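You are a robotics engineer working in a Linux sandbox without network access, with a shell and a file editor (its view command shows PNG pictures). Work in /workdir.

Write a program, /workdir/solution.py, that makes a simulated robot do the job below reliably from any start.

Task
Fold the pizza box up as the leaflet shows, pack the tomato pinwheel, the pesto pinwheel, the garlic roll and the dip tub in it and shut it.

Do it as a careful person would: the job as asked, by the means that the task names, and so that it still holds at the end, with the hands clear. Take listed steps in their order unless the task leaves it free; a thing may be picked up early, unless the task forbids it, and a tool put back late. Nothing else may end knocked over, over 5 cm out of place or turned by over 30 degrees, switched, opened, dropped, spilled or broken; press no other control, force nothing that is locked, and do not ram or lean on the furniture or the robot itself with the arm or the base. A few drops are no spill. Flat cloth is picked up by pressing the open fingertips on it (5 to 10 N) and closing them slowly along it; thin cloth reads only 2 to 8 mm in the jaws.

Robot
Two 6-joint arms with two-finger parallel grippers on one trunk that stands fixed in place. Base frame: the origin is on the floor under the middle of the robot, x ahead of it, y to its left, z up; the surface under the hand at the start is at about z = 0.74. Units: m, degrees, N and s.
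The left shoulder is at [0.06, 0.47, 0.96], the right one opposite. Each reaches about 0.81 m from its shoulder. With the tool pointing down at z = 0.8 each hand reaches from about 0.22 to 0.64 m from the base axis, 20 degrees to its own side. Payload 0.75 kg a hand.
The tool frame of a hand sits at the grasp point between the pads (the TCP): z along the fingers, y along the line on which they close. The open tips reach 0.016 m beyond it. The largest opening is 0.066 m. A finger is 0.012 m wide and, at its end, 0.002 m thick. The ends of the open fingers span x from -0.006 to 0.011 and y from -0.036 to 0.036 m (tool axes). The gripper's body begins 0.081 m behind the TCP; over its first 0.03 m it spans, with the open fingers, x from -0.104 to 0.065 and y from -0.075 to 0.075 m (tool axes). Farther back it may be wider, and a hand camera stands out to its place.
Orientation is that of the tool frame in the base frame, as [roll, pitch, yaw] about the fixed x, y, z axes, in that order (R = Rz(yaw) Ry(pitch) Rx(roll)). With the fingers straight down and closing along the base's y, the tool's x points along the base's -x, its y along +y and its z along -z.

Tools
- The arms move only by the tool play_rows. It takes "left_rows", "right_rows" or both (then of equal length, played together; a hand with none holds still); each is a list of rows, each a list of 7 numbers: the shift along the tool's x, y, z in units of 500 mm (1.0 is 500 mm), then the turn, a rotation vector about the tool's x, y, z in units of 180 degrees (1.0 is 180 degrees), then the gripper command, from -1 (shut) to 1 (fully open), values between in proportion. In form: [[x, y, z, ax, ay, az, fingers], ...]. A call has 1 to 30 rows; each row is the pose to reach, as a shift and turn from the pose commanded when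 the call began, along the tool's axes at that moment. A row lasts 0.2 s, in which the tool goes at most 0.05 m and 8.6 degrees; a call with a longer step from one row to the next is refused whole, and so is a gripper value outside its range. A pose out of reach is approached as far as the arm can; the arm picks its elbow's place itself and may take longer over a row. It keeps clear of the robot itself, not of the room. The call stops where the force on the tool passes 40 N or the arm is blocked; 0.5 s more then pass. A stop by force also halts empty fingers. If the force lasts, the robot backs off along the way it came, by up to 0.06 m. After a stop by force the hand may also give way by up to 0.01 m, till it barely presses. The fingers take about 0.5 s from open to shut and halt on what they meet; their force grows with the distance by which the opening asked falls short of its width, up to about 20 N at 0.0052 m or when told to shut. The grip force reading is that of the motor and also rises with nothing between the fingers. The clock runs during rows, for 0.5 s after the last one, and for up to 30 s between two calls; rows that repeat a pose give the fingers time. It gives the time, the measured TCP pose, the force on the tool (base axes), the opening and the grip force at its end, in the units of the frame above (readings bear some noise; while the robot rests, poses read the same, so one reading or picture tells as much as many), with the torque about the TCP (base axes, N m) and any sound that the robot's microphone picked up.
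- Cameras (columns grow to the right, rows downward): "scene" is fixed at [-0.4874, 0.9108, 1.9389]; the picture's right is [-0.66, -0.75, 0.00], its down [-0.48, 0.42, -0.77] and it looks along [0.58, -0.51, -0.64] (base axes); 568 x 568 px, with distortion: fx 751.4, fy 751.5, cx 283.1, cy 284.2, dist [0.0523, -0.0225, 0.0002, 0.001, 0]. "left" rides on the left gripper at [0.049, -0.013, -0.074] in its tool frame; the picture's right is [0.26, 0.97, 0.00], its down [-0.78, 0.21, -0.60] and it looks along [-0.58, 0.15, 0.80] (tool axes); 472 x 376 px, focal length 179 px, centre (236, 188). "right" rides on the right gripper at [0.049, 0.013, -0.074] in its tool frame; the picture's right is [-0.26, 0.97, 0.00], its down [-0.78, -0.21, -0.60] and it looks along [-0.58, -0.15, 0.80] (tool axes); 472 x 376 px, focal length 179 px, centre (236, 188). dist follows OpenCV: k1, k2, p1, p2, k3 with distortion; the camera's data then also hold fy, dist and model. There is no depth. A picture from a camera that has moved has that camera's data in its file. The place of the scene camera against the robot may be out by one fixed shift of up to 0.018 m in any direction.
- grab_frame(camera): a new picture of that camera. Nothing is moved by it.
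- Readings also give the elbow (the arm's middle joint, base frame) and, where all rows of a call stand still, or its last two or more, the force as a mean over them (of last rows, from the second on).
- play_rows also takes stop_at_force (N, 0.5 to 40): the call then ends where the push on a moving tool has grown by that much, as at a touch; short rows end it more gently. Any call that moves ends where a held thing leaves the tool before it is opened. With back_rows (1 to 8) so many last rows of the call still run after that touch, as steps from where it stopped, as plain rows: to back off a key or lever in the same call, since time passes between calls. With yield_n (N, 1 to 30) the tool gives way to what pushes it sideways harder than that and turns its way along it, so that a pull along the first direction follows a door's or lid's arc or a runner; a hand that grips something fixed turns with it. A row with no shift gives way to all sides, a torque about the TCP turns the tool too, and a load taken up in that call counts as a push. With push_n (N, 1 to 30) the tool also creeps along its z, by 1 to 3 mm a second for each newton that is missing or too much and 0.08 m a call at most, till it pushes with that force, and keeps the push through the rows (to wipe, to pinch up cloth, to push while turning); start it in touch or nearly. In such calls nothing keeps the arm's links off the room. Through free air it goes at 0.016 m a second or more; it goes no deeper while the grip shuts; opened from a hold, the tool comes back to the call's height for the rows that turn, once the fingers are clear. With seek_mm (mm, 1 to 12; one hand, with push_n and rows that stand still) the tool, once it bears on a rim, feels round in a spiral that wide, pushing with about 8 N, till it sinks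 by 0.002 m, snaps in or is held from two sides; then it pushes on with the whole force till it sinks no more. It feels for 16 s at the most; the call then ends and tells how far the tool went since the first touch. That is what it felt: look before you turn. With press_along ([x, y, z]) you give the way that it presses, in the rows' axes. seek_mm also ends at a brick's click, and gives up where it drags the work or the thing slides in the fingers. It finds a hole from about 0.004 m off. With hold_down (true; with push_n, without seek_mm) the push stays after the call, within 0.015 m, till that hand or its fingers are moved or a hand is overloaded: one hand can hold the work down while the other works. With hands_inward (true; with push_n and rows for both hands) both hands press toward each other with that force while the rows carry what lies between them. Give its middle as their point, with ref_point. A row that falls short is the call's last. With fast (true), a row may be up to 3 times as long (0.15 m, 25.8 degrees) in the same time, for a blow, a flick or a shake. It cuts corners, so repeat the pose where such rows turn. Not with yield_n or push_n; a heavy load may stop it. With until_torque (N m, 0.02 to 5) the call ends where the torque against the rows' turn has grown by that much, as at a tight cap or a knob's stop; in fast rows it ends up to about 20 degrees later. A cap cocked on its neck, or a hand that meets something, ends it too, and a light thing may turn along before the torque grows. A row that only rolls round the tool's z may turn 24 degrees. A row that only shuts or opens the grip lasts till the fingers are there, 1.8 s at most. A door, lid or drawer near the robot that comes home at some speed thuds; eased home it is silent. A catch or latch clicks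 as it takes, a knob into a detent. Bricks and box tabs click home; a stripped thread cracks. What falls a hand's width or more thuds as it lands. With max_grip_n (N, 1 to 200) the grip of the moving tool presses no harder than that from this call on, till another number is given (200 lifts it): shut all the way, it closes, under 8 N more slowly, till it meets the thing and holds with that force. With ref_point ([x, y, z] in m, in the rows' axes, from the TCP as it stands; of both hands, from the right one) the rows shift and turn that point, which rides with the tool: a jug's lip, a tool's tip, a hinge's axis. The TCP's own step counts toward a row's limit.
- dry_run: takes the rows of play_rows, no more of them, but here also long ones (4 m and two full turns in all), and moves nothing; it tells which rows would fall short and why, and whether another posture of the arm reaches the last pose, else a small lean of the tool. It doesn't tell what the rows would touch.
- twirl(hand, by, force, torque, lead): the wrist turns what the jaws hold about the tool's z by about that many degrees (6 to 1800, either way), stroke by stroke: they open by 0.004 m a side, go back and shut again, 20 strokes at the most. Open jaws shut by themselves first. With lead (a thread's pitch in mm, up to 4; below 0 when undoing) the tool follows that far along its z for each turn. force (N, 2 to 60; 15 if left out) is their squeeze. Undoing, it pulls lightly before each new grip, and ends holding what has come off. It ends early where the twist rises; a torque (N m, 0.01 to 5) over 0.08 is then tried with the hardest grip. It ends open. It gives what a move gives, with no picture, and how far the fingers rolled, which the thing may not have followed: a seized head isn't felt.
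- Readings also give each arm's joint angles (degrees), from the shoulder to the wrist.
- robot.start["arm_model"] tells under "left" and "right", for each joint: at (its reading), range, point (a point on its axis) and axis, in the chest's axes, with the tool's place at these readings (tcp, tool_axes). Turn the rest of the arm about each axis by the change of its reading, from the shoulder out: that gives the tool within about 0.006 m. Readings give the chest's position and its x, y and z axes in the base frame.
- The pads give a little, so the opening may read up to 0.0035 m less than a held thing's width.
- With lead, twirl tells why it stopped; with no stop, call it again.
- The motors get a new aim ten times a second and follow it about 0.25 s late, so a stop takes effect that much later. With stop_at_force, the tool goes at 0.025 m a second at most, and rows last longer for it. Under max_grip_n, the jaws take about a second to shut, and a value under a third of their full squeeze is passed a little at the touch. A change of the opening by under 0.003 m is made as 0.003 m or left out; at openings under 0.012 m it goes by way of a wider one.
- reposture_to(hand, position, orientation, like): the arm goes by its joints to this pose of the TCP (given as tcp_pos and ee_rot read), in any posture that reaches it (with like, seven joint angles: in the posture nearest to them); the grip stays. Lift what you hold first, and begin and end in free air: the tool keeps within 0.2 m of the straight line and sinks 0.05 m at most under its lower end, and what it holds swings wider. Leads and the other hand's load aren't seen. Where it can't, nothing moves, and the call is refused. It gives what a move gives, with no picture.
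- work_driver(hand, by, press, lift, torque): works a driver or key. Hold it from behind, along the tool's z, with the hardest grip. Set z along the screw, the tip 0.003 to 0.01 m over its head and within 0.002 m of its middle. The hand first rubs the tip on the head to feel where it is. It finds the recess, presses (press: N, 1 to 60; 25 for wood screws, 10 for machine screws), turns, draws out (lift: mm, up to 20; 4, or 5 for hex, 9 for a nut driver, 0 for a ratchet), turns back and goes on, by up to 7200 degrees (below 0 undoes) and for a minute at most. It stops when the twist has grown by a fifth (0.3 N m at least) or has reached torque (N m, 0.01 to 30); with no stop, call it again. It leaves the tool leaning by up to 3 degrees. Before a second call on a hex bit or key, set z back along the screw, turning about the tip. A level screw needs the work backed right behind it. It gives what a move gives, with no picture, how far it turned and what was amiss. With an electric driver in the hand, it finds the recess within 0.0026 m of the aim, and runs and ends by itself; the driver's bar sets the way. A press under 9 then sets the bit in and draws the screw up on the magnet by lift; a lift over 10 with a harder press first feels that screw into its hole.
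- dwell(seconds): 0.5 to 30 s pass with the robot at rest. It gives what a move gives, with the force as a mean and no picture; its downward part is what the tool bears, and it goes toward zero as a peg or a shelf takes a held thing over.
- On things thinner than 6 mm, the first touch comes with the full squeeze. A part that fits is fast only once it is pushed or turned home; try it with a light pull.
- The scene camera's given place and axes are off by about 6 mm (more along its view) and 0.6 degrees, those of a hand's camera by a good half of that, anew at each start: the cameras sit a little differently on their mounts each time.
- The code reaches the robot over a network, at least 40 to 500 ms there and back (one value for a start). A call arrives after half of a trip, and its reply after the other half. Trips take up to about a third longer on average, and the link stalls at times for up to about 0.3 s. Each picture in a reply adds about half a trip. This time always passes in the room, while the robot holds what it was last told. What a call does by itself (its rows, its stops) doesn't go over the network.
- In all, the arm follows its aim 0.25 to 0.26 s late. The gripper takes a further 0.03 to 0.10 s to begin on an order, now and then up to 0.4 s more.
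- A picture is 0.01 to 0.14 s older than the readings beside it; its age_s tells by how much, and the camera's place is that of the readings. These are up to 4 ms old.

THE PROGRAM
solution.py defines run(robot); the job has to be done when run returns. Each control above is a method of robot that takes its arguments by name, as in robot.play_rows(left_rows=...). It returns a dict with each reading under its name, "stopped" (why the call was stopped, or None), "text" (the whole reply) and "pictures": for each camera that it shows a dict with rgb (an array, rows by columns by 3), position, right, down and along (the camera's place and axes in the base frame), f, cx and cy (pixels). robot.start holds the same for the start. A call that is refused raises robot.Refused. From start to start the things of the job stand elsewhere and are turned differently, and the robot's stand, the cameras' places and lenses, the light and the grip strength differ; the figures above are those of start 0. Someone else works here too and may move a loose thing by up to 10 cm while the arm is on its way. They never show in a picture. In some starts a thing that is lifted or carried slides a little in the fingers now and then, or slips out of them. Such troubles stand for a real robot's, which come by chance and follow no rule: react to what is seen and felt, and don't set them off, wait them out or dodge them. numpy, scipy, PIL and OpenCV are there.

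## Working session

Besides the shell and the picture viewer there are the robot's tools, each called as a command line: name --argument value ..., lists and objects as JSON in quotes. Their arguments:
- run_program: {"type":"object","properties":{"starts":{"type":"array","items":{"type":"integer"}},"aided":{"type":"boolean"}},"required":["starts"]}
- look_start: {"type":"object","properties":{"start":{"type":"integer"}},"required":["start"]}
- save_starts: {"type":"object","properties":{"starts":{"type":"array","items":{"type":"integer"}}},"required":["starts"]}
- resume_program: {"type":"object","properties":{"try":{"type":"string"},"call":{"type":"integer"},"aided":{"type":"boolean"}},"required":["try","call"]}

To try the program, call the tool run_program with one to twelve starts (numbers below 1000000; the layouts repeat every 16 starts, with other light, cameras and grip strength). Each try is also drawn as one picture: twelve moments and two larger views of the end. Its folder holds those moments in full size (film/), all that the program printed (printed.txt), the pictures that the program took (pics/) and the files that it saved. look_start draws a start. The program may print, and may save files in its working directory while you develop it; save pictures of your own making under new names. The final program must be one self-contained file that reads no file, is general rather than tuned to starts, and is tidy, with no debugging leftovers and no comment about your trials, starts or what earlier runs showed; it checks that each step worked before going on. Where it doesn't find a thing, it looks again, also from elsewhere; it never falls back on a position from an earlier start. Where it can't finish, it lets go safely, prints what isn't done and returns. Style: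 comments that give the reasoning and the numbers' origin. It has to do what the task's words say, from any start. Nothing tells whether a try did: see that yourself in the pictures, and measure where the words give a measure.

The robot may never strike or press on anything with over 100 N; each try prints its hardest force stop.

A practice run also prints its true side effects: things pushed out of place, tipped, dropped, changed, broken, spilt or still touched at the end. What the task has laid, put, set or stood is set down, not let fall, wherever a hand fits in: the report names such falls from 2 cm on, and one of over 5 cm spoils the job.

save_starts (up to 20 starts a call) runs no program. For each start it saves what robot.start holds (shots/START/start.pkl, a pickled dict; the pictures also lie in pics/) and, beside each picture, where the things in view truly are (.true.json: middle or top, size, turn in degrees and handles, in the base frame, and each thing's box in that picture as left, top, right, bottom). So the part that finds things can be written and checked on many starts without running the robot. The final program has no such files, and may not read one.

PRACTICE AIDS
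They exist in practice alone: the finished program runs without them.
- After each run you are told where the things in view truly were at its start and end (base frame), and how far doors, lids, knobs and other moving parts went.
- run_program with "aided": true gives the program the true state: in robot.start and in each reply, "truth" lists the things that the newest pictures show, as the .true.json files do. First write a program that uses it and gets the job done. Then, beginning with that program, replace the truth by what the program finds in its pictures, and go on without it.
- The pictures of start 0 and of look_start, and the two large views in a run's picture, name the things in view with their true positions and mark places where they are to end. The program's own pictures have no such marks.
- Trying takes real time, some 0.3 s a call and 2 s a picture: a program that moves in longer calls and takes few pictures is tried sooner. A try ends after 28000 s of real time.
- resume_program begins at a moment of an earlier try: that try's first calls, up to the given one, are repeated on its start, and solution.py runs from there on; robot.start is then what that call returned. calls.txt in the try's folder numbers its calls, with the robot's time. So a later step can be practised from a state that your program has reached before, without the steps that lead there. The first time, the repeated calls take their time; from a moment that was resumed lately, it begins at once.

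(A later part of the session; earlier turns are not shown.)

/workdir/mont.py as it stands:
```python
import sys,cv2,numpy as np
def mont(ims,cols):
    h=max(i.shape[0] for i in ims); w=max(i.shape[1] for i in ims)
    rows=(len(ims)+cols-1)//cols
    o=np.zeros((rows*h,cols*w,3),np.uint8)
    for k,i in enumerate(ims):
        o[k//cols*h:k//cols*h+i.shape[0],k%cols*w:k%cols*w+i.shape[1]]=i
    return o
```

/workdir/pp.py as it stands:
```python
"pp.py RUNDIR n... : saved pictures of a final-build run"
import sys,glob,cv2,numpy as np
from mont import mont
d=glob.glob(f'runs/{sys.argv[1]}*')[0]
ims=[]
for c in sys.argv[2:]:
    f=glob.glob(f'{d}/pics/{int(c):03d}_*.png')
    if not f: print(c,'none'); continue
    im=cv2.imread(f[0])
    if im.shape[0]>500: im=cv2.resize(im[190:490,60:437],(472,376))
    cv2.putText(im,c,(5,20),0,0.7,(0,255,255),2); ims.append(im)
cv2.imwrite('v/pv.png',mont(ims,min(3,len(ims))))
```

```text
truly, at the start (base frame, m): pizza box middle [0.476, -0.06, 0.741], turned -162.0 degrees; tomato pinwheel middle [0.427, 0.258, 0.764], turned -46.0 degrees; pizza box inside top [0.477, -0.062, 0.743], turned -162.0 degrees; pesto pinwheel middle [0.47, 0.335, 0.764], turned 84.0 degrees; garlic roll middle [0.543, 0.287, 0.767], turned -76.0 degrees; dip tub middle [0.584, 0.363, 0.767], turned -76.0 degrees; serving board middle [0.505, 0.31, 0.746], turned -76.0 degrees; pizza box right front ear middle [0.34, 0.013, 0.741], turned to -0.0 degrees (shut 90.0, open 0.0); pizza box inner wall middle [0.424, 0.099, 0.741], turned to 0.0 degrees (shut 90.0, open 0.0); pizza box right side middle [0.375, -0.094, 0.741], turned to 0.0 degrees (shut 90.0, open 0.0); pizza box wall top middle [0.432, 0.073, 0.741], turned to -0.0 degrees (shut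 90.0, open 0.0); pizza box front wall middle [0.441, 0.046, 0.741], turned to -0.0 degrees (shut 90.0, open 0.0); pizza box left front ear middle [0.542, 0.08, 0.741], turned to -0.0 degrees (shut 90.0, open 0.0); pizza box right back ear middle [0.409, -0.199, 0.741], turned to 0.0 degrees (shut 90.0, open 0.0); pizza box back wall middle [0.511, -0.167, 0.741], turned to -0.0 degrees (shut 90.0, open 0.0); pizza box left side middle [0.577, -0.027, 0.741], turned to 0.0 degrees (shut 90.0, open 0.0)
truly, at the end (base frame, m): pizza box middle [0.391, -0.032, 0.741], turned -176.0 degrees; serving board middle [0.505, 0.31, 0.746], turned -76.0 degrees; pizza box back wall middle [0.397, -0.119, 0.767], turned to 87.5 degrees (shut 90.0, open 0.0); pizza box wall top middle [0.385, 0.052, 0.792], turned to 88.9 degrees (shut 90.0, open 0.0); pizza box front wall middle [0.385, 0.055, 0.767], turned to 89.4 degrees (shut 90.0, open 0.0); pizza box right lid wing middle [0.317, -0.04, 0.774], turned to 96.9 degrees (shut 90.0, open 0.0); pizza box lid flap middle [0.386, 0.043, 0.775], turned to 88.4 degrees (shut 90.0, open 0.0); pizza box right side middle [0.309, -0.037, 0.767], turned to 89.3 degrees (shut 90.0, open 0.0); pizza box lid middle [0.392, -0.039, 0.793], turned to 91.0 degrees (shut 90.0, open 0.0)
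truly, parts that move: pizza box right front ear turns from 90 (shut) to 0 (open) degrees: -0 at the start, -17.4 to 156 on the way, 89.6 at the end; pizza box inner wall turns from 90 (shut) to 0 (open) degrees: 0 at the start, 0 to 112.6 on the way, 90.2 at the end; pizza box right side turns from 90 (shut) to 0 (open) degrees: 0 at the start, -1.6 to 143.1 on the way, 89.3 at the end; pizza box wall top turns from 90 (shut) to 0 (open) degrees: -0 at the start, -0 to 97 on the way, 88.9 at the end; pizza box front wall turns from 90 (shut) to 0 (open) degrees: -0 at the start, -0 to 91.3 on the way, 89.4 at the end; pizza box left front ear turns from 90 (shut) to 0 (open) degrees: -0 at the start, -7.9 to 146.8 on the way, 89.6 at the end; pizza box right back ear turns from 90 (shut) to 0 (open) degrees: 0 at the start, -17.4 to 172 on the way, 92.6 at the end; pizza box back wall turns from 90 (shut) to 0 (open) degrees: -0 at the start, -1.1 to 90.6 on the way, 87.5 at the end
The box is folded, packed and shut.

start 1349: the program ran to its end; ended at 832 s after 399 calls; force stops 0; side effects: none; picture: runs/118_start1349/film.png
truly, at the start (base frame, m): pizza box middle [0.449, -0.02, 0.741], turned -170.0 degrees; tomato pinwheel middle [0.366, 0.259, 0.764], turned -57.0 degrees; pizza box inside top [0.449, -0.022, 0.743], turned -170.0 degrees; pesto pinwheel middle [0.423, 0.325, 0.764], turned 73.0 degrees; garlic roll middle [0.486, 0.264, 0.767], turned -87.0 degrees; dip tub middle [0.541, 0.331, 0.767], turned -87.0 degrees; pizza box right side middle [0.344, -0.039, 0.741], turned to 0.0 degrees (shut 90.0, open 0.0); serving board middle [0.453, 0.295, 0.746], turned -87.0 degrees; pizza box right front ear middle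 [0.324, 0.071, 0.741], turned to -0.0 degrees (shut 90.0, open 0.0); pizza box right back ear middle [0.364, -0.149, 0.741], turned to 0.0 degrees (shut 90.0, open 0.0); pizza box front wall middle [0.429, 0.09, 0.741], turned to -0.0 degrees (shut 90.0, open 0.0); pizza box back wall middle [0.469, -0.13, 0.741], turned to -0.0 degrees (shut 90.0, open 0.0); pizza box wall top middle [0.424, 0.118, 0.741], turned to -0.0 degrees (shut 90.0, open 0.0); pizza box inner wall middle [0.419, 0.145, 0.741], turned to 0.0 degrees (shut 90.0, open 0.0); pizza box left side middle [0.554, -0.001, 0.741], turned to 0.0 degrees (shut 90.0, open 0.0); pizza box right lid wing middle [0.393, -0.255, 0.741], turned to 0.0 degrees (shut 90.0, open 0.0)
truly, at the end (base frame, m): pizza box middle [0.396, -0.027, 0.741], turned -176.0 degrees; serving board middle [0.453, 0.295, 0.746], turned -87.0 degrees; pizza box back wall middle [0.401, -0.114, 0.767], turned to 87.7 degrees (shut 90.0, open 0.0); pizza box wall top middle [0.391, 0.057, 0.792], turned to 88.7 degrees (shut 90.0, open 0.0); pizza box front wall middle [0.39, 0.06, 0.767], turned to 89.4 degrees (shut 90.0, open 0.0); pizza box inner wall middle [0.391, 0.053, 0.767], turned to 90.5 degrees (shut 90.0, open 0.0); pizza box lid flap middle [0.391, 0.048, 0.768], turned to 86.4 degrees (shut 90.0, open 0.0); pizza box right lid wing middle [0.321, -0.035, 0.771], turned to 96.2 degrees (shut 90.0, open 0.0); pizza box right side middle [0.314, -0.032, 0.767], turned to 89.5 degrees (shut 90.0, open 0.0); pizza box lid middle [0.396, -0.034, 0.79], turned to 93.4 degrees (shut 90.0, open 0.0)
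truly, parts that move: pizza box right side turns from 90 (shut) to 0 (open) degrees: 0 at the start, -5.2 to 144.9 on the way, 89.5 at the end; pizza box right front ear turns from 90 (shut) to 0 (open) degrees: -0 at the start, -23.2 to 156.2 on the way, 89.6 at the end; pizza box right back ear turns from 90 (shut) to 0 (open) degrees: 0 at the start, -23.2 to 172 on the way, 90.5 at the end; pizza box front wall turns from 90 (shut) to 0 (open) degrees: -0 at the start, -0 to 90.9 on the way, 89.4 at the end; pizza box back wall turns from 90 (shut) to 0 (open) degrees: -0 at the start, -1.7 to 90.6 on the way, 87.7 at the end; pizza box wall top turns from 90 (shut) to 0 (open) degrees: -0 at the start, -0 to 97.7 on the way, 88.7 at the end; pizza box inner wall turns from 90 (shut) to 0 (open) degrees: 0 at the start, 0 to 108.2 on the way, 90.5 at the end; pizza box left side turns from 90 (shut) to 0 (open) degrees: 0 at the start, 0 to 140.2 on the way, 89.5 at the end
The box is folded, packed and shut.

start 1350: the program ran to its end; ended at 855 s after 419 calls; force stops 0; side effects: none; picture: runs/118_start1350/film.png
truly, at the start (base frame, m): pizza box middle [0.475, -0.066, 0.741], turned -164.0 degrees; tomato pinwheel middle [0.419, 0.239, 0.764], turned -63.0 degrees; pizza box inside top [0.476, -0.068, 0.743], turned -164.0 degrees; pesto pinwheel middle [0.482, 0.299, 0.764], turned 67.0 degrees; garlic roll middle [0.539, 0.232, 0.767], turned -93.0 degrees; dip tub middle [0.6, 0.293, 0.767], turned -93.0 degrees; pizza box right side middle [0.373, -0.096, 0.741], turned to 0.0 degrees (shut 90.0, open 0.0); serving board middle [0.508, 0.266, 0.746], turned -93.0 degrees; pizza box right front ear middle [0.341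, 0.012, 0.741], turned to -0.0 degrees (shut 90.0, open 0.0); pizza box right back ear middle [0.404, -0.203, 0.741], turned to 0.0 degrees (shut 90.0, open 0.0); pizza box front wall middle [0.444, 0.041, 0.741], turned to -0.0 degrees (shut 90.0, open 0.0); pizza box wall top middle [0.436, 0.069, 0.741], turned to -0.0 degrees (shut 90.0, open 0.0); pizza box back wall middle [0.506, -0.173, 0.741], turned to -0.0 degrees (shut 90.0, open 0.0); pizza box inner wall middle [0.428, 0.095, 0.741], turned to 0.0 degrees (shut 90.0, open 0.0); pizza box left front ear middle [0.546, 0.072, 0.741], turned to -0.0 degrees (shut 90.0, open 0.0); pizza box left side middle [0.578, -0.036, 0.741], turned to 0.0 degrees (shut 90.0, open 0.0)
truly, at the end (base frame, m): pizza box middle [0.396, -0.028, 0.741], turned -176.0 degrees; serving board middle [0.508, 0.266, 0.746], turned -93.0 degrees; pizza box back wall middle [0.402, -0.115, 0.767], turned to 87.6 degrees (shut 90.0, open 0.0); pizza box wall top middle [0.391, 0.056, 0.792], turned to 89.2 degrees (shut 90.0, open 0.0); pizza box front wall middle [0.391, 0.059, 0.767], turned to 89.4 degrees (shut 90.0, open 0.0); pizza box right lid wing middle [0.322, -0.036, 0.773], turned to 96.9 degrees (shut 90.0, open 0.0); pizza box lid flap middle [0.391, 0.047, 0.773], turned to 87.9 degrees (shut 90.0, open 0.0); pizza box right side middle [0.315, -0.033, 0.767], turned to 89.4 degrees (shut 90.0, open 0.0); pizza box lid middle [0.397, -0.035, 0.793], turned to 91.6 degrees (shut 90.0, open 0.0)
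truly, parts that move: pizza box right side turns from 90 (shut) to 0 (open) degrees: 0 at the start, -1.7 to 142 on the way, 89.4 at the end; pizza box right front ear turns from 90 (shut) to 0 (open) degrees: -0 at the start, -15.4 to 155.9 on the way, 89.6 at the end; pizza box right back ear turns from 90 (shut) to 0 (open) degrees: 0 at the start, -15.3 to 172 on the way, 91.4 at the end; pizza box front wall turns from 90 (shut) to 0 (open) degrees: -0 at the start, -0 to 90.9 on the way, 89.4 at the end; pizza box wall top turns from 90 (shut) to 0 (open) degrees: -0 at the start, -0 to 97.9 on the way, 89.2 at the end; pizza box back wall turns from 90 (shut) to 0 (open) degrees: -0 at the start, -0.7 to 90.6 on the way, 87.6 at the end; pizza box inner wall turns from 90 (shut) to 0 (open) degrees: 0 at the start, 0 to 109.4 on the way, 89.9 at the end; pizza box left front ear turns from 90 (shut) to 0 (open) degrees: -0 at the start, -7.5 to 146.3 on the way, 89.6 at the end
The box is folded, packed and shut.

start 1351: the program ran to its end; ended at 930 s after 450 calls; force stops 0; side effects: none; picture: runs/118_start1351/film.png
truly, at the start (base frame, m): pizza box middle [0.43, -0.008, 0.741], turned 141.0 degrees; tomato pinwheel middle [0.336, 0.286, 0.764], turned -58.0 degrees; pizza box inside top [0.429, -0.01, 0.743], turned 141.0 degrees; pesto pinwheel middle [0.394, 0.352, 0.764], turned 72.0 degrees; garlic roll middle [0.456, 0.29, 0.767], turned -88.0 degrees; dip tub middle [0.512, 0.356, 0.767], turned -88.0 degrees; serving board middle [0.423, 0.321, 0.746], turned -88.0 degrees; pizza box right back ear middle [0.277, -0.027, 0.741], turned to 0.0 degrees (shut 90.0, open 0.0); pizza box back wall middle [0.359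, -0.095, 0.741], turned to -0.0 degrees (shut 90.0, open 0.0); pizza box right side middle [0.348, 0.059, 0.741], turned to 0.0 degrees (shut 90.0, open 0.0); pizza box right lid wing middle [0.215, -0.119, 0.741], turned to 0.0 degrees (shut 90.0, open 0.0); pizza box right front ear middle [0.419, 0.146, 0.741], turned to -0.0 degrees (shut 90.0, open 0.0); pizza box lid middle [0.292, -0.177, 0.741], turned to -0.0 degrees (shut 90.0, open 0.0); pizza box left back ear middle [0.442, -0.162, 0.741], turned to 0.0 degrees (shut 90.0, open 0.0); pizza box left lid wing middle [0.364, -0.241, 0.741], turned to 0.0 degrees (shut 90.0, open 0.0); pizza box left side middle [0.513, -0.076, 0.741], turned to -0.0 degrees (shut 90.0, open 0.0)
truly, at the end (base frame, m): pizza box middle [0.391, -0.023, 0.741], turned -175.0 degrees; serving board middle [0.423, 0.321, 0.746], turned -88.0 degrees; pizza box right back ear middle [0.345, -0.11, 0.767], turned to 91.2 degrees (shut 90.0, open 0.0); pizza box back wall middle [0.399, -0.11, 0.767], turned to 87.7 degrees (shut 90.0, open 0.0); pizza box wall top middle [0.385, 0.06, 0.792], turned to 90.4 degrees (shut 90.0, open 0.0); pizza box front wall middle [0.384, 0.064, 0.767], turned to 89.4 degrees (shut 90.0, open 0.0); pizza box inner wall middle [0.385, 0.056, 0.767], turned to 88.8 degrees (shut 90.0, open 0.0); pizza box lid flap middle [0.385, 0.052, 0.769], turned to 86.7 degrees (shut 90.0, open 0.0); pizza box right lid wing middle [0.317, -0.033, 0.771], turned to 97.0 degrees (shut 90.0, open 0.0); pizza box right side middle [0.31, -0.03, 0.767], turned to 89.4 degrees (shut 90.0, open 0.0); pizza box lid middle [0.392, -0.03, 0.79], turned to 93.1 degrees (shut 90.0, open 0.0)
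truly, parts that move: pizza box right back ear turns from 90 (shut) to 0 (open) degrees: 0 at the start, -20.2 to 172 on the way, 91.2 at the end; pizza box back wall turns from 90 (shut) to 0 (open) degrees: -0 at the start, -1.2 to 90.6 on the way, 87.7 at the end; pizza box right side turns from 90 (shut) to 0 (open) degrees: 0 at the start, -5 to 144.1 on the way, 89.4 at the end; pizza box right lid wing turns from 90 (shut) to 0 (open) degrees: 0 at the start, 0 to 172 on the way, 97 at the end; pizza box right front ear turns from 90 (shut) to 0 (open) degrees: -0 at the start, -20.2 to 155.4 on the way, 89.6 at the end; pizza box lid turns from 90 (shut) to 0 (open) degrees: -0 at the start, -2.7 to 93.1 on the way, 93.1 at the end; pizza box left back ear turns from 90 (shut) to 0 (open) degrees: 0 at the start, -15 to 172 on the way, 91 at the end; pizza box left lid wing turns from 90 (shut) to 0 (open) degrees: 0 at the start, 0 to 172 on the way, 96.7 at the end
the near back ear: the near back ear doesn't lie flat on its side
The box is folded, packed and shut.

start 1352: the program ran to its end; ended at 883 s after 425 calls; force stops 0; side effects: none; picture: runs/118_start1352/film.png
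truly, at the start (base frame, m): pizza box middle [0.45, -0.045, 0.741], turned 150.0 degrees; tomato pinwheel middle [0.393, 0.277, 0.764], turned -64.0 degrees; pizza box inside top [0.449, -0.047, 0.743], turned 150.0 degrees; pesto pinwheel middle [0.457, 0.337, 0.764], turned 66.0 degrees; garlic roll middle [0.513, 0.269, 0.767], turned -94.0 degrees; dip tub middle [0.575, 0.329, 0.767], turned -94.0 degrees; pizza box right side middle [0.358, 0.009, 0.741], turned to 0.0 degrees (shut 90.0, open 0.0); pizza box right back ear middle [0.302, -0.087, 0.741], turned to 0.0 degrees (shut 90.0, open 0.0); pizza box back wall middle [0.393, -0.142, 0.741], turned to -0.0 degrees (shut 90.0, open 0.0); pizza box right front ear middle [0.415, 0.106, 0.741], turned to -0.0 degrees (shut 90.0, open 0.0); pizza box right lid wing middle [0.255, -0.187, 0.741], turned to 0.0 degrees (shut 90.0, open 0.0); serving board middle [0.483, 0.303, 0.746], turned -94.0 degrees; pizza box lid middle [0.34, -0.233, 0.741], turned to 0.0 degrees (shut 90.0, open 0.0); pizza box front wall middle [0.507, 0.051, 0.741], turned to -0.0 degrees (shut 90.0, open 0.0); pizza box left side middle [0.542, -0.099, 0.741], turned to -0.0 degrees (shut 90.0, open 0.0); pizza box left back ear middle [0.486, -0.195, 0.741], turned to 0.0 degrees (shut 90.0, open 0.0)
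truly, at the end (base frame, m): pizza box middle [0.395, -0.022, 0.741], turned -174.0 degrees; serving board middle [0.483, 0.303, 0.746], turned -94.0 degrees; pizza box back wall middle [0.404, -0.109, 0.767], turned to 87.7 degrees (shut 90.0, open 0.0); pizza box wall top middle [0.387, 0.061, 0.792], turned to 89.0 degrees (shut 90.0, open 0.0); pizza box front wall middle [0.386, 0.064, 0.767], turned to 89.4 degrees (shut 90.0, open 0.0); pizza box right lid wing middle [0.321, -0.033, 0.773], turned to 96.4 degrees (shut 90.0, open 0.0); pizza box lid flap middle [0.388, 0.053, 0.772], turned to 87.8 degrees (shut 90.0, open 0.0); pizza box right side middle [0.314, -0.03, 0.767], turned to 89.4 degrees (shut 90.0, open 0.0); pizza box lid middle [0.396, -0.029, 0.792], turned to 91.9 degrees (shut 90.0, open 0.0)
truly, parts that move: pizza box right side turns from 90 (shut) to 0 (open) degrees: 0 at the start, -2.7 to 141.9 on the way, 89.4 at the end; pizza box right back ear turns from 90 (shut) to 0 (open) degrees: 0 at the start, -14.8 to 172 on the way, 92 at the end; pizza box back wall turns from 90 (shut) to 0 (open) degrees: -0 at the start, -1.5 to 90.6 on the way, 87.7 at the end; pizza box right front ear turns from 90 (shut) to 0 (open) degrees: -0 at the start, -14.8 to 155.6 on the way, 89.6 at the end; pizza box right lid wing turns from 90 (shut) to 0 (open) degrees: 0 at the start, 0 to 172 on the way, 96.4 at the end; pizza box lid turns from 90 (shut) to 0 (open) degrees: 0 at the start, -1.7 to 91.9 on the way, 91.9 at the end; pizza box front wall turns from 90 (shut) to 0 (open) degrees: -0 at the start, -0 to 91.3 on the way, 89.4 at the end; pizza box left side turns from 90 (shut) to 0 (open) degrees: -0 at the start, -0 to 140.7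 on the way, 89.4 at the end
The box is folded, packed and shut.

start 1353: the program ran to its end; ended at 973 s after 416 calls; force stops 0; side effects: none; picture: runs/118_start1353/film.png
truly, at the start (base frame, m): pizza box middle [0.394, -0.04, 0.741], turned 166.0 degrees; tomato pinwheel middle [0.487, 0.24, 0.764], turned -57.0 degrees; pizza box inside top [0.393, -0.042, 0.743], turned 166.0 degrees; pesto pinwheel middle [0.543, 0.307, 0.764], turned 73.0 degrees; garlic roll middle [0.607, 0.247, 0.767], turned -87.0 degrees; dip tub middle [0.661, 0.314, 0.767], turned -87.0 degrees; serving board middle [0.573, 0.277, 0.746], turned -87.0 degrees; pizza box right side middle [0.29, -0.014, 0.741], turned to -0.0 degrees (shut 90.0, open 0.0); pizza box right back ear middle [0.263, -0.122, 0.741], turned to 0.0 degrees (shut 90.0, open 0.0); pizza box right front ear middle [0.318, 0.095, 0.741], turned to -0.0 degrees (shut 90.0, open 0.0); pizza box back wall middle [0.366, -0.148, 0.741], turned to -0.0 degrees (shut 90.0, open 0.0); pizza box inner wall middle [0.435, 0.123, 0.741], turned to -0.0 degrees (shut 90.0, open 0.0); pizza box front wall middle [0.421, 0.068, 0.741], turned to -0.0 degrees (shut 90.0, open 0.0); pizza box wall top middle [0.428, 0.096, 0.741], turned to -0.0 degrees (shut 90.0, open 0.0); pizza box right lid wing middle [0.246, -0.231, 0.741], turned to 0.0 degrees (shut 90.0, open 0.0); pizza box left side middle [0.497, -0.066, 0.741], turned to -0.0 degrees (shut 90.0, open 0.0)
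truly, at the end (base frame, m): pizza box middle [0.39, -0.021, 0.741], turned -176.0 degrees; pizza box back wall middle [0.396, -0.109, 0.767], turned to 87.9 degrees (shut 90.0, open 0.0); serving board middle [0.573, 0.277, 0.746], turned -87.0 degrees; pizza box wall top middle [0.384, 0.062, 0.792], turned to 90.4 degrees (shut 90.0, open 0.0); pizza box front wall middle [0.384, 0.065, 0.767], turned to 89.4 degrees (shut 90.0, open 0.0); pizza box inner wall middle [0.385, 0.058, 0.767], turned to 88.8 degrees (shut 90.0, open 0.0); pizza box lid flap middle [0.385, 0.054, 0.771], turned to 87.6 degrees (shut 90.0, open 0.0); pizza box right lid wing middle [0.316, -0.03, 0.772], turned to 98.0 degrees (shut 90.0, open 0.0); pizza box right side middle [0.309, -0.027, 0.767], turned to 89.4 degrees (shut 90.0, open 0.0); pizza box lid middle [0.391, -0.028, 0.791], turned to 92.1 degrees (shut 90.0, open 0.0)
truly, parts that move: pizza box right side turns from 90 (shut) to 0 (open) degrees: -0 at the start, -4.8 to 143.2 on the way, 89.4 at the end; pizza box right back ear turns from 90 (shut) to 0 (open) degrees: 0 at the start, -17.8 to 172 on the way, 93.3 at the end; pizza box right front ear turns from 90 (shut) to 0 (open) degrees: -0 at the start, -17.8 to 155.7 on the way, 89.6 at the end; pizza box back wall turns from 90 (shut) to 0 (open) degrees: -0 at the start, -1.9 to 90.6 on the way, 87.9 at the end; pizza box inner wall turns from 90 (shut) to 0 (open) degrees: -0 at the start, -0 to 113.7 on the way, 88.8 at the end; pizza box front wall turns from 90 (shut) to 0 (open) degrees: -0 at the start, -0.2 to 91 on the way, 89.4 at the end; pizza box wall top turns from 90 (shut) to 0 (open) degrees: -0 at the start, -0 to 98.3 on the way, 90.4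 at the end; pizza box right lid wing turns from 90 (shut) to 0 (open) degrees: 0 at the start, 0 to 172 on the way, 98 at the end
The box is folded, packed and shut.

start 1354: the program ran to its end; ended at 1005 s after 427 calls; force stops 0; side effects: none; picture: runs/118_start1354/film.png
truly, at the start (base frame, m): pizza box middle [0.412, -0.052, 0.741], turned -162.0 degrees; tomato pinwheel middle [0.396, 0.335, 0.764], turned -83.0 degrees; pizza box inside top [0.412, -0.053, 0.743], turned -162.0 degrees; pesto pinwheel middle [0.476, 0.371, 0.764], turned 47.0 degrees; garlic roll middle [0.507, 0.289, 0.767], turned -113.0 degrees; dip tub middle [0.585, 0.325, 0.767], turned -113.0 degrees; pizza box right front ear middle [0.276, 0.023, 0.741], turned to -0.0 degrees (shut 90.0, open 0.0); pizza box right side middle [0.31, -0.084, 0.741], turned to 0.0 degrees (shut 90.0, open 0.0); pizza box front wall middle [0.378, 0.055, 0.741], turned to -0.0 degrees (shut 90.0, open 0.0); pizza box wall top middle [0.369, 0.082, 0.741], turned to -0.0 degrees (shut 90.0, open 0.0); pizza box inner wall middle [0.361, 0.108, 0.741], turned to 0.0 degrees (shut 90.0, open 0.0); pizza box right back ear middle [0.344, -0.19, 0.741], turned to 0.0 degrees (shut 90.0, open 0.0); pizza box left front ear middle [0.479, 0.088, 0.741], turned to -0.0 degrees (shut 90.0, open 0.0); pizza box back wall middle [0.446, -0.158, 0.741], turned to -0.0 degrees (shut 90.0, open 0.0); pizza box left side middle [0.513, -0.019, 0.741], turned to 0.0 degrees (shut 90.0, open 0.0); serving board middle [0.49, 0.33, 0.746], turned -113.0 degrees
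truly, at the end (base frame, m): pizza box middle [0.398, -0.026, 0.741], turned -175.0 degrees; serving board middle [0.49, 0.33, 0.746], turned -113.0 degrees; pizza box back wall middle [0.405, -0.114, 0.767], turned to 87.8 degrees (shut 90.0, open 0.0); pizza box wall top middle [0.391, 0.057, 0.792], turned to 88.7 degrees (shut 90.0, open 0.0); pizza box front wall middle [0.391, 0.06, 0.767], turned to 89.4 degrees (shut 90.0, open 0.0); pizza box right lid wing middle [0.324, -0.036, 0.771], turned to 98.3 degrees (shut 90.0, open 0.0); pizza box inner wall middle [0.391, 0.053, 0.767], turned to 90.5 degrees (shut 90.0, open 0.0); pizza box right side middle [0.317, -0.033, 0.767], turned to 89.5 degrees (shut 90.0, open 0.0); pizza box lid middle [0.399, -0.033, 0.79], turned to 92.9 degrees (shut 90.0, open 0.0)
truly, parts that move: pizza box right front ear turns from 90 (shut) to 0 (open) degrees: -0 at the start, -18.9 to 155.9 on the way, 89.6 at the end; pizza box right side turns from 90 (shut) to 0 (open) degrees: 0 at the start, -3.2 to 143.6 on the way, 89.5 at the end; pizza box front wall turns from 90 (shut) to 0 (open) degrees: -0 at the start, -0 to 91 on the way, 89.4 at the end; pizza box wall top turns from 90 (shut) to 0 (open) degrees: -0 at the start, -0 to 98 on the way, 88.7 at the end; pizza box inner wall turns from 90 (shut) to 0 (open) degrees: 0 at the start, 0 to 108.7 on the way, 90.5 at the end; pizza box right back ear turns from 90 (shut) to 0 (open) degrees: 0 at the start, -18.9 to 172 on the way, 94.1 at the end; pizza box left front ear turns from 90 (shut) to 0 (open) degrees: -0 at the start, -11.2 to 144.5 on the way, 89.6 at the end; pizza box back wall turns from 90 (shut) to 0 (open) degrees: -0 at the start, -1.4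 to 90.7 on the way, 87.8 at the end
packing the tomato pinwheel: stopped in row 15 (left hand): the held thing left the tool; the commanded pose is now the measured one
The box is folded, packed and shut.

start 1355: the program ran to its end; ended at 973 s after 423 calls; force stops 0; side effects: none; picture: runs/118_start1355/film.png
truly, at the start (base frame, m): pizza box middle [0.499, -0.012, 0.741], turned 167.0 degrees; tomato pinwheel middle [0.391, 0.284, 0.764], turned -73.0 degrees; pizza box inside top [0.498, -0.014, 0.743], turned 167.0 degrees; pesto pinwheel middle [0.464, 0.333, 0.764], turned 57.0 degrees; garlic roll middle [0.508, 0.257, 0.767], turned -103.0 degrees; dip tub middle [0.579, 0.307, 0.767], turned -103.0 degrees; serving board middle [0.484, 0.296, 0.746], turned -103.0 degrees; pizza box right back ear middle [0.371, -0.098, 0.741], turned to 0.0 degrees (shut 90.0, open 0.0); pizza box right side middle [0.395, 0.011, 0.741], turned to 0.0 degrees (shut 90.0, open 0.0); pizza box right lid wing middle [0.356, -0.207, 0.741], turned to 0.0 degrees (shut 90.0, open 0.0); pizza box back wall middle [0.474, -0.121, 0.741], turned to -0.0 degrees (shut 90.0, open 0.0); pizza box inner wall middle [0.535, 0.152, 0.741], turned to 0.0 degrees (shut 90.0, open 0.0); pizza box right front ear middle [0.419, 0.121, 0.741], turned to -0.0 degrees (shut 90.0, open 0.0); pizza box wall top middle [0.529, 0.125, 0.741], turned to -0.0 degrees (shut 90.0, open 0.0); pizza box lid middle [0.451, -0.225, 0.741], turned to 0.0 degrees (shut 90.0, open 0.0); pizza box front wall middle [0.523, 0.097, 0.741], turned to -0.0 degrees (shut 90.0, open 0.0)
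truly, at the end (base frame, m): pizza box middle [0.389, -0.016, 0.741], turned -175.0 degrees; serving board middle [0.484, 0.296, 0.746], turned -103.0 degrees; pizza box back wall middle [0.396, -0.104, 0.767], turned to 87.7 degrees (shut 90.0, open 0.0); pizza box wall top middle [0.382, 0.067, 0.792], turned to 89.1 degrees (shut 90.0, open 0.0); pizza box front wall middle [0.382, 0.07, 0.767], turned to 89.4 degrees (shut 90.0, open 0.0); pizza box lid flap middle [0.383, 0.059, 0.773], turned to 88.1 degrees (shut 90.0, open 0.0); pizza box right lid wing middle [0.315, -0.026, 0.773], turned to 97.9 degrees (shut 90.0, open 0.0); pizza box right side middle [0.308, -0.023, 0.767], turned to 89.5 degrees (shut 90.0, open 0.0); pizza box lid middle [0.39, -0.023, 0.793], turned to 91.5 degrees (shut 90.0, open 0.0)
truly, parts that move: pizza box right back ear turns from 90 (shut) to 0 (open) degrees: 0 at the start, -19.5 to 172 on the way, 92.1 at the end; pizza box right side turns from 90 (shut) to 0 (open) degrees: 0 at the start, -4.6 to 143.8 on the way, 89.5 at the end; pizza box right lid wing turns from 90 (shut) to 0 (open) degrees: 0 at the start, 0 to 172 on the way, 97.9 at the end; pizza box back wall turns from 90 (shut) to 0 (open) degrees: -0 at the start, -0.6 to 90.6 on the way, 87.7 at the end; pizza box inner wall turns from 90 (shut) to 0 (open) degrees: 0 at the start, 0 to 110.1 on the way, 90.1 at the end; pizza box right front ear turns from 90 (shut) to 0 (open) degrees: -0 at the start, -19.5 to 156.1 on the way, 89.6 at the end; pizza box wall top turns from 90 (shut) to 0 (open) degrees: -0 at the start, -0 to 97.7 on the way, 89.1 at the end; pizza box lid turns from 90 (shut) to 0 (open) degrees: 0 at the start, -1.8 to 91.5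 on the way, 91.5 at the end
The box is folded, packed and shut.

start 1356: the program ran to its end; ended at 870 s after 418 calls; force stops 0; side effects: none; picture: runs/118_start1356/film.png
truly, at the start (base frame, m): pizza box middle [0.436, -0.01, 0.741], turned 170.0 degrees; tomato pinwheel middle [0.328, 0.251, 0.764], turned -59.0 degrees; pizza box inside top [0.436, -0.012, 0.743], turned 170.0 degrees; pesto pinwheel middle [0.387, 0.316, 0.764], turned 71.0 degrees; garlic roll middle [0.448, 0.253, 0.767], turned -89.0 degrees; dip tub middle [0.505, 0.317, 0.767], turned -89.0 degrees; pizza box right side middle [0.331, 0.009, 0.741], turned to 0.0 degrees (shut 90.0, open 0.0); pizza box right back ear middle [0.312, -0.101, 0.741], turned to 0.0 degrees (shut 90.0, open 0.0); pizza box back wall middle [0.416, -0.12, 0.741], turned to -0.0 degrees (shut 90.0, open 0.0); pizza box right front ear middle [0.351, 0.119, 0.741], turned to -0.0 degrees (shut 90.0, open 0.0); pizza box front wall middle [0.456, 0.1, 0.741], turned to -0.0 degrees (shut 90.0, open 0.0); serving board middle [0.415, 0.284, 0.746], turned -89.0 degrees; pizza box wall top middle [0.461, 0.128, 0.741], turned to -0.0 degrees (shut 90.0, open 0.0); pizza box left side middle [0.541, -0.029, 0.741], turned to 0.0 degrees (shut 90.0, open 0.0); pizza box right lid wing middle [0.302, -0.211, 0.741], turned to 0.0 degrees (shut 90.0, open 0.0); pizza box inner wall middle [0.465, 0.155, 0.741], turned to 0.0 degrees (shut 90.0, open 0.0)
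truly, at the end (base frame, m): pizza box middle [0.393, -0.023, 0.741], turned -176.0 degrees; serving board middle [0.415, 0.284, 0.746], turned -89.0 degrees; pizza box back wall middle [0.399, -0.11, 0.767], turned to 87.5 degrees (shut 90.0, open 0.0); pizza box wall top middle [0.387, 0.06, 0.792], turned to 88.7 degrees (shut 90.0, open 0.0); pizza box front wall middle [0.387, 0.064, 0.767], turned to 89.4 degrees (shut 90.0, open 0.0); pizza box lid flap middle [0.387, 0.052, 0.775], turned to 88.4 degrees (shut 90.0, open 0.0); pizza box right lid wing middle [0.318, -0.032, 0.774], turned to 96.5 degrees (shut 90.0, open 0.0); pizza box right side middle [0.311, -0.029, 0.767], turned to 89.4 degrees (shut 90.0, open 0.0); pizza box lid middle [0.393, -0.03, 0.793], turned to 91.0 degrees (shut 90.0, open 0.0)
truly, parts that move: pizza box right side turns from 90 (shut) to 0 (open) degrees: 0 at the start, -3.8 to 143.7 on the way, 89.4 at the end; pizza box right back ear turns from 90 (shut) to 0 (open) degrees: 0 at the start, -18.9 to 172 on the way, 93 at the end; pizza box back wall turns from 90 (shut) to 0 (open) degrees: -0 at the start, -1.5 to 90.6 on the way, 87.5 at the end; pizza box right front ear turns from 90 (shut) to 0 (open) degrees: -0 at the start, -18.9 to 155.2 on the way, 89.6 at the end; pizza box front wall turns from 90 (shut) to 0 (open) degrees: -0 at the start, -0 to 90.8 on the way, 89.4 at the end; pizza box wall top turns from 90 (shut) to 0 (open) degrees: -0 at the start, -0 to 95.1 on the way, 88.7 at the end; pizza box left side turns from 90 (shut) to 0 (open) degrees: 0 at the start, 0 to 140.4 on the way, 89.4 at the end; pizza box right lid wing turns from 90 (shut) to 0 (open) degrees: 0 at the start, 0 to 172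 on the way, 96.5 at the end
The box is folded, packed and shut.
```

```bash
cd /workdir; python3 endm.py 118; ls runs/118_start1354/pics/*left.png | tail -22 | tr '\n' ' '; ls runs/118_start1351/pics/*right.png | sed -n 14,26p | tr '\n' ' '
```

```text
runs/118_start1354/pics/362_left.png runs/118_start1354/pics/364_left.png runs/118_start1354/pics/371_left.png runs/118_start1354/pics/373_left.png runs/118_start1354/pics/376_left.png runs/118_start1354/pics/378_left.png runs/118_start1354/pics/385_left.png runs/118_start1354/pics/387_left.png runs/118_start1354/pics/390_left.png runs/118_start1354/pics/392_left.png runs/118_start1354/pics/399_left.png runs/118_start1354/pics/401_left.png runs/118_start1354/pics/404_left.png runs/118_start1354/pics/406_left.png runs/118_start1354/pics/413_left.png runs/118_start1354/pics/416_left.png runs/118_start1354/pics/423_left.png runs/118_start1354/pics/429_left.png runs/118_start1354/pics/434_left.png runs/118_start1354/pics/442_left.png runs/118_start1354/pics/452_left.png runs/118_start1354/pics/457_left.png runs/118_start1351/pics/086_right.png runs/118_start1351/pics/091_right.png runs/118_start1351/pics/098_right.png runs/118_start1351/pics/111_right.png runs/118_start1351/pics/123_right.png runs/118_start1351/pics/127_right.png runs/118_start1351/pics/134_right.png runs/118_start1351/pics/145_right.png runs/118_start1351/pics/156_right.png runs/118_start1351/pics/160_right.png runs/118_start1351/pics/166_right.png runs/118_start1351/pics/185_right.png runs/118_start1351/pics/189_right.png 
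```

View /workdir/v/end.png

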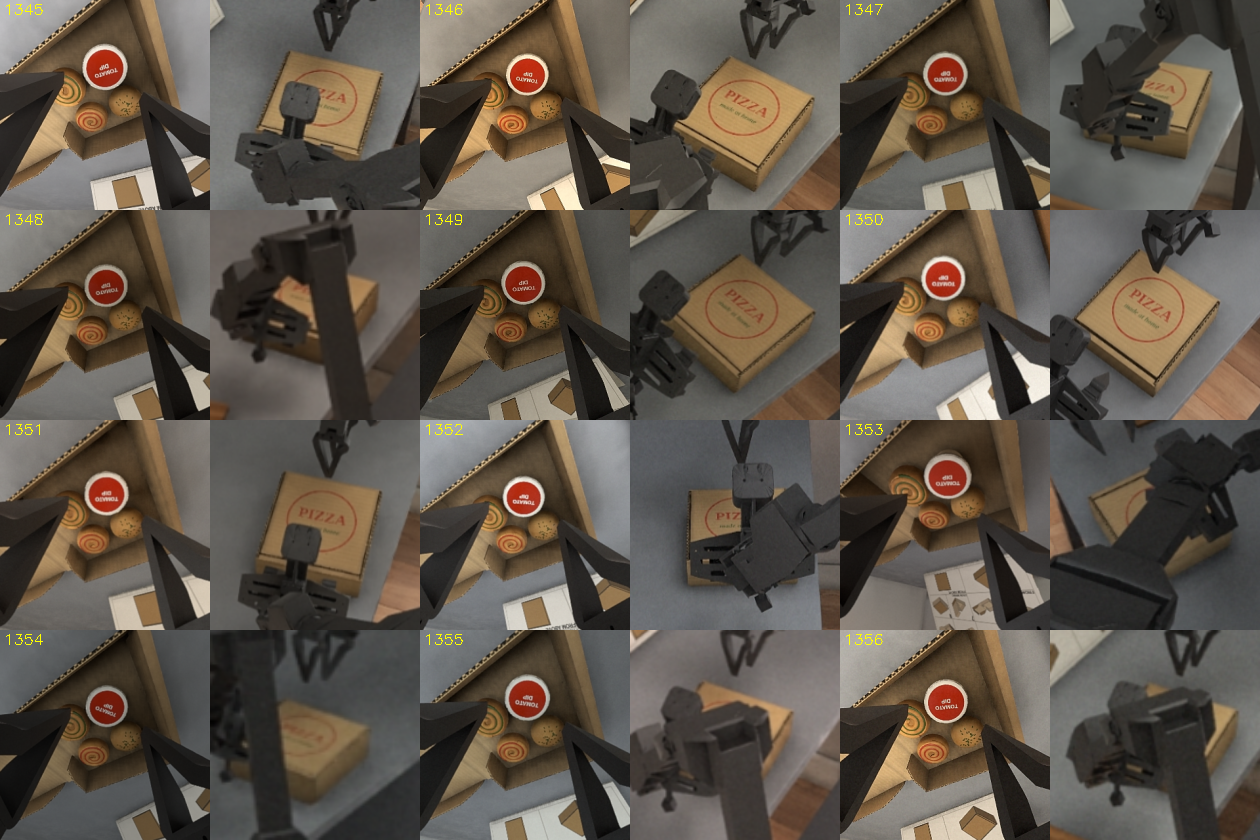

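```bash
cd /workdir; ls runs/118_start1354/pics/*left.png | tail -27 | head -6 | tr '\n' ' '; python3 pp.py 118_start1354 $(ls runs/118_start1354/pics/*left.png | tail -26 | head -6 | sed 's/.*pics\///; s/_left.png//'); python3 -c "
import cv2; im=cv2.imread('v/pv.png'); cv2.imwrite('v/pv.png',cv2.resize(im,None,fx=.75,fy=.75,interpolation=cv2.INTER_AREA))"; cmp solution.py final_118.py && echo same; cmp solution.py runs/118_start1354/solution.py && echo ran
```

```text
runs/118_start1354/pics/335_left.png runs/118_start1354/pics/340_left.png runs/118_start1354/pics/343_left.png runs/118_start1354/pics/345_left.png runs/118_start1354/pics/359_left.png runs/118_start1354/pics/362_left.png same
ran
```

View /workdir/v/pv.png

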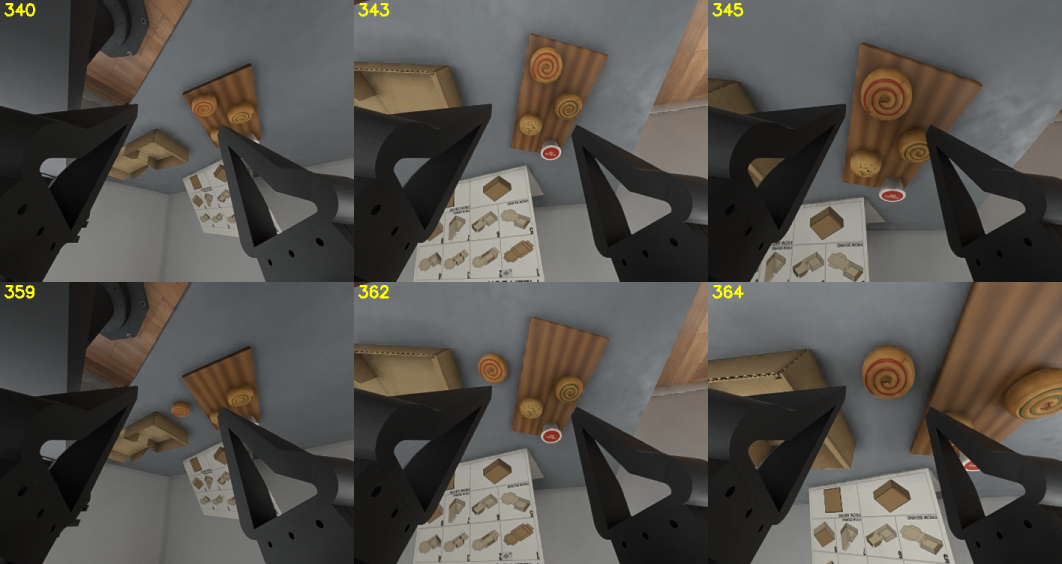

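run_program --starts '[1357,1358,1359,1360,1361,1362,1363,1364,1365,1366,1367,1368]'

```text
start 1357: the program ran to its end; ended at 920 s after 402 calls; force stops 0; side effects: none; picture: runs/119_start1357/film.png
truly, at the start (base frame, m): pizza box middle [0.416, -0.017, 0.741], turned -172.0 degrees; tomato pinwheel middle [0.354, 0.251, 0.764], turned -53.0 degrees; pizza box inside top [0.416, -0.019, 0.743], turned -172.0 degrees; pesto pinwheel middle [0.406, 0.321, 0.764], turned 77.0 degrees; garlic roll middle [0.473, 0.264, 0.767], turned -83.0 degrees; dip tub middle [0.523, 0.335, 0.767], turned -83.0 degrees; pizza box right side middle [0.31, -0.032, 0.741], turned to 0.0 degrees (shut 90.0, open 0.0); pizza box right front ear middle [0.294, 0.079, 0.741], turned to -0.0 degrees (shut 90.0, open 0.0); pizza box right back ear middle [0.327, -0.142, 0.741], turned to 0.0 degrees (shut 90.0, open 0.0); serving board middle [0.437, 0.293, 0.746], turned -83.0 degrees; pizza box front wall middle [0.399, 0.094, 0.741], turned to -0.0 degrees (shut 90.0, open 0.0); pizza box back wall middle [0.432, -0.127, 0.741], turned to -0.0 degrees (shut 90.0, open 0.0); pizza box wall top middle [0.395, 0.122, 0.741], turned to -0.0 degrees (shut 90.0, open 0.0); pizza box inner wall middle [0.391, 0.149, 0.741], turned to 0.0 degrees (shut 90.0, open 0.0); pizza box left side middle [0.521, -0.001, 0.741], turned to 0.0 degrees (shut 90.0, open 0.0); pizza box right lid wing middle [0.353, -0.25, 0.741], turned to 0.0 degrees (shut 90.0, open 0.0)
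truly, at the end (base frame, m): pizza box middle [0.392, -0.028, 0.741], turned -175.0 degrees; serving board middle [0.437, 0.293, 0.746], turned -83.0 degrees; pizza box back wall middle [0.399, -0.115, 0.767], turned to 87.6 degrees (shut 90.0, open 0.0); pizza box wall top middle [0.385, 0.055, 0.792], turned to 88.1 degrees (shut 90.0, open 0.0); pizza box front wall middle [0.385, 0.058, 0.767], turned to 89.4 degrees (shut 90.0, open 0.0); pizza box right lid wing middle [0.318, -0.038, 0.771], turned to 97.5 degrees (shut 90.0, open 0.0); pizza box inner wall middle [0.385, 0.051, 0.767], turned to 91.0 degrees (shut 90.0, open 0.0); pizza box right side middle [0.311, -0.035, 0.767], turned to 89.4 degrees (shut 90.0, open 0.0); pizza box lid flap middle [0.386, 0.047, 0.769], turned to 86.6 degrees (shut 90.0, open 0.0); pizza box lid middle [0.393, -0.035, 0.79], turned to 93.1 degrees (shut 90.0, open 0.0)
truly, parts that move: pizza box right side turns from 90 (shut) to 0 (open) degrees: 0 at the start, -4.9 to 142.2 on the way, 89.4 at the end; pizza box right front ear turns from 90 (shut) to 0 (open) degrees: -0 at the start, -16.4 to 147.8 on the way, 89.6 at the end; pizza box right back ear turns from 90 (shut) to 0 (open) degrees: 0 at the start, -16.4 to 172 on the way, 90.5 at the end; pizza box front wall turns from 90 (shut) to 0 (open) degrees: -0 at the start, -0 to 90.6 on the way, 89.4 at the end; pizza box back wall turns from 90 (shut) to 0 (open) degrees: -0 at the start, -1.2 to 90.6 on the way, 87.6 at the end; pizza box wall top turns from 90 (shut) to 0 (open) degrees: -0 at the start, -0 to 98.2 on the way, 88.1 at the end; pizza box inner wall turns from 90 (shut) to 0 (open) degrees: 0 at the start, 0 to 111.3 on the way, 91 at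 the end; pizza box left side turns from 90 (shut) to 0 (open) degrees: 0 at the start, 0 to 138.9 on the way, 89.4 at the end
The box is folded, packed and shut.

start 1358: the program ran to its end; ended at 1010 s after 414 calls; force stops 0; side effects: none; picture: runs/119_start1358/film.png
truly, at the start (base frame, m): pizza box middle [0.425, -0.042, 0.741], turned -159.0 degrees; tomato pinwheel middle [0.379, 0.229, 0.764], turned -60.0 degrees; pizza box inside top [0.426, -0.044, 0.743], turned -159.0 degrees; pesto pinwheel middle [0.439, 0.294, 0.764], turned 70.0 degrees; garlic roll middle [0.499, 0.23, 0.767], turned -90.0 degrees; dip tub middle [0.557, 0.295, 0.767], turned -90.0 degrees; pizza box right front ear middle [0.286, 0.025, 0.741], turned to -0.0 degrees (shut 90.0, open 0.0); pizza box right side middle [0.325, -0.08, 0.741], turned to -0.0 degrees (shut 90.0, open 0.0); serving board middle [0.467, 0.262, 0.746], turned -90.0 degrees; pizza box front wall middle [0.385, 0.062, 0.741], turned to -0.0 degrees (shut 90.0, open 0.0); pizza box wall top middle [0.375, 0.089, 0.741], turned to -0.0 degrees (shut 90.0, open 0.0); pizza box inner wall middle [0.366, 0.115, 0.741], turned to 0.0 degrees (shut 90.0, open 0.0); pizza box right back ear middle [0.364, -0.184, 0.741], turned to 0.0 degrees (shut 90.0, open 0.0); pizza box back wall middle [0.464, -0.147, 0.741], turned to -0.0 degrees (shut 90.0, open 0.0); pizza box left front ear middle [0.485, 0.101, 0.741], turned to -0.0 degrees (shut 90.0, open 0.0); pizza box left side middle [0.525, -0.005, 0.741], turned to 0.0 degrees (shut 90.0, open 0.0)
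truly, at the end (base frame, m): pizza box middle [0.393, -0.031, 0.741], turned -175.0 degrees; serving board middle [0.467, 0.262, 0.746], turned -90.0 degrees; pizza box back wall middle [0.401, -0.118, 0.767], turned to 87.5 degrees (shut 90.0, open 0.0); pizza box wall top middle [0.386, 0.052, 0.791], turned to 91.0 degrees (shut 90.0, open 0.0); pizza box front wall middle [0.385, 0.056, 0.767], turned to 89.4 degrees (shut 90.0, open 0.0); pizza box right lid wing middle [0.32, -0.041, 0.775], turned to 98.5 degrees (shut 90.0, open 0.0); pizza box right side middle [0.312, -0.038, 0.767], turned to 89.4 degrees (shut 90.0, open 0.0); pizza box lid flap middle [0.386, 0.044, 0.775], turned to 88.4 degrees (shut 90.0, open 0.0); pizza box lid middle [0.394, -0.038, 0.794], turned to 91.0 degrees (shut 90.0, open 0.0)
truly, parts that move: pizza box right front ear turns from 90 (shut) to 0 (open) degrees: -0 at the start, -18.1 to 155.4 on the way, 89.6 at the end; pizza box right side turns from 90 (shut) to 0 (open) degrees: -0 at the start, -4.6 to 143.3 on the way, 89.4 at the end; pizza box front wall turns from 90 (shut) to 0 (open) degrees: -0 at the start, -0 to 91 on the way, 89.4 at the end; pizza box wall top turns from 90 (shut) to 0 (open) degrees: -0 at the start, -0 to 98.2 on the way, 91 at the end; pizza box inner wall turns from 90 (shut) to 0 (open) degrees: 0 at the start, 0 to 107.2 on the way, 88.2 at the end; pizza box right back ear turns from 90 (shut) to 0 (open) degrees: 0 at the start, -18.1 to 172 on the way, 91.6 at the end; pizza box back wall turns from 90 (shut) to 0 (open) degrees: -0 at the start, -1 to 90.7 on the way, 87.5 at the end; pizza box left front ear turns from 90 (shut) to 0 (open) degrees: -0 at the start, -13.3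 to 147.8 on the way, 89.6 at the end
The box is folded, packed and shut.

start 1359: the program ran to its end; ended at 864 s after 414 calls; force stops 0; side effects: none; picture: runs/119_start1359/film.png
truly, at the start (base frame, m): pizza box middle [0.462, -0.059, 0.741], turned 172.0 degrees; tomato pinwheel middle [0.397, 0.281, 0.764], turned -74.0 degrees; pizza box inside top [0.461, -0.06, 0.743], turned 172.0 degrees; pesto pinwheel middle [0.471, 0.328, 0.764], turned 56.0 degrees; garlic roll middle [0.513, 0.251, 0.767], turned -104.0 degrees; dip tub middle [0.585, 0.299, 0.767], turned -104.0 degrees; pizza box right side middle [0.356, -0.044, 0.741], turned to 0.0 degrees (shut 90.0, open 0.0); pizza box right front ear middle [0.371, 0.067, 0.741], turned to -0.0 degrees (shut 90.0, open 0.0); pizza box front wall middle [0.476, 0.052, 0.741], turned to -0.0 degrees (shut 90.0, open 0.0); pizza box right back ear middle [0.341, -0.155, 0.741], turned to 0.0 degrees (shut 90.0, open 0.0); pizza box wall top middle [0.48, 0.08, 0.741], turned to -0.0 degrees (shut 90.0, open 0.0); serving board middle [0.49, 0.29, 0.746], turned -104.0 degrees; pizza box inner wall middle [0.484, 0.108, 0.741], turned to 0.0 degrees (shut 90.0, open 0.0); pizza box back wall middle [0.447, -0.169, 0.741], turned to -0.0 degrees (shut 90.0, open 0.0); pizza box left side middle [0.567, -0.073, 0.741], turned to 0.0 degrees (shut 90.0, open 0.0); pizza box left front ear middle [0.582, 0.039, 0.741], turned to -0.0 degrees (shut 90.0, open 0.0)
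truly, at the end (base frame, m): pizza box middle [0.398, -0.029, 0.741], turned -176.0 degrees; serving board middle [0.49, 0.29, 0.746], turned -104.0 degrees; pizza box back wall middle [0.404, -0.117, 0.767], turned to 87.6 degrees (shut 90.0, open 0.0); pizza box wall top middle [0.393, 0.054, 0.792], turned to 88.7 degrees (shut 90.0, open 0.0); pizza box front wall middle [0.392, 0.057, 0.767], turned to 89.4 degrees (shut 90.0, open 0.0); pizza box right lid wing middle [0.324, -0.038, 0.771], turned to 96.6 degrees (shut 90.0, open 0.0); pizza box inner wall middle [0.393, 0.05, 0.767], turned to 90.4 degrees (shut 90.0, open 0.0); pizza box lid flap middle [0.393, 0.046, 0.769], turned to 86.8 degrees (shut 90.0, open 0.0); pizza box right side middle [0.317, -0.035, 0.767], turned to 89.4 degrees (shut 90.0, open 0.0); pizza box lid middle [0.399, -0.036, 0.791], turned to 93.0 degrees (shut 90.0, open 0.0)
truly, parts that move: pizza box right side turns from 90 (shut) to 0 (open) degrees: 0 at the start, -6.9 to 143.1 on the way, 89.4 at the end; pizza box right front ear turns from 90 (shut) to 0 (open) degrees: -0 at the start, -17.7 to 155.5 on the way, 89.6 at the end; pizza box front wall turns from 90 (shut) to 0 (open) degrees: -0 at the start, -0 to 91.3 on the way, 89.4 at the end; pizza box right back ear turns from 90 (shut) to 0 (open) degrees: 0 at the start, -17.7 to 172 on the way, 91.5 at the end; pizza box wall top turns from 90 (shut) to 0 (open) degrees: -0 at the start, -0 to 98.1 on the way, 88.7 at the end; pizza box inner wall turns from 90 (shut) to 0 (open) degrees: 0 at the start, 0 to 111.7 on the way, 90.4 at the end; pizza box back wall turns from 90 (shut) to 0 (open) degrees: -0 at the start, -1.2 to 90.6 on the way, 87.6 at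 the end; pizza box left side turns from 90 (shut) to 0 (open) degrees: 0 at the start, 0 to 139.8 on the way, 89.4 at the end
The box is folded, packed and shut.

start 1360: the program ran to its end; ended at 948 s after 415 calls; force stops 0; side effects: none; picture: runs/119_start1360/film.png
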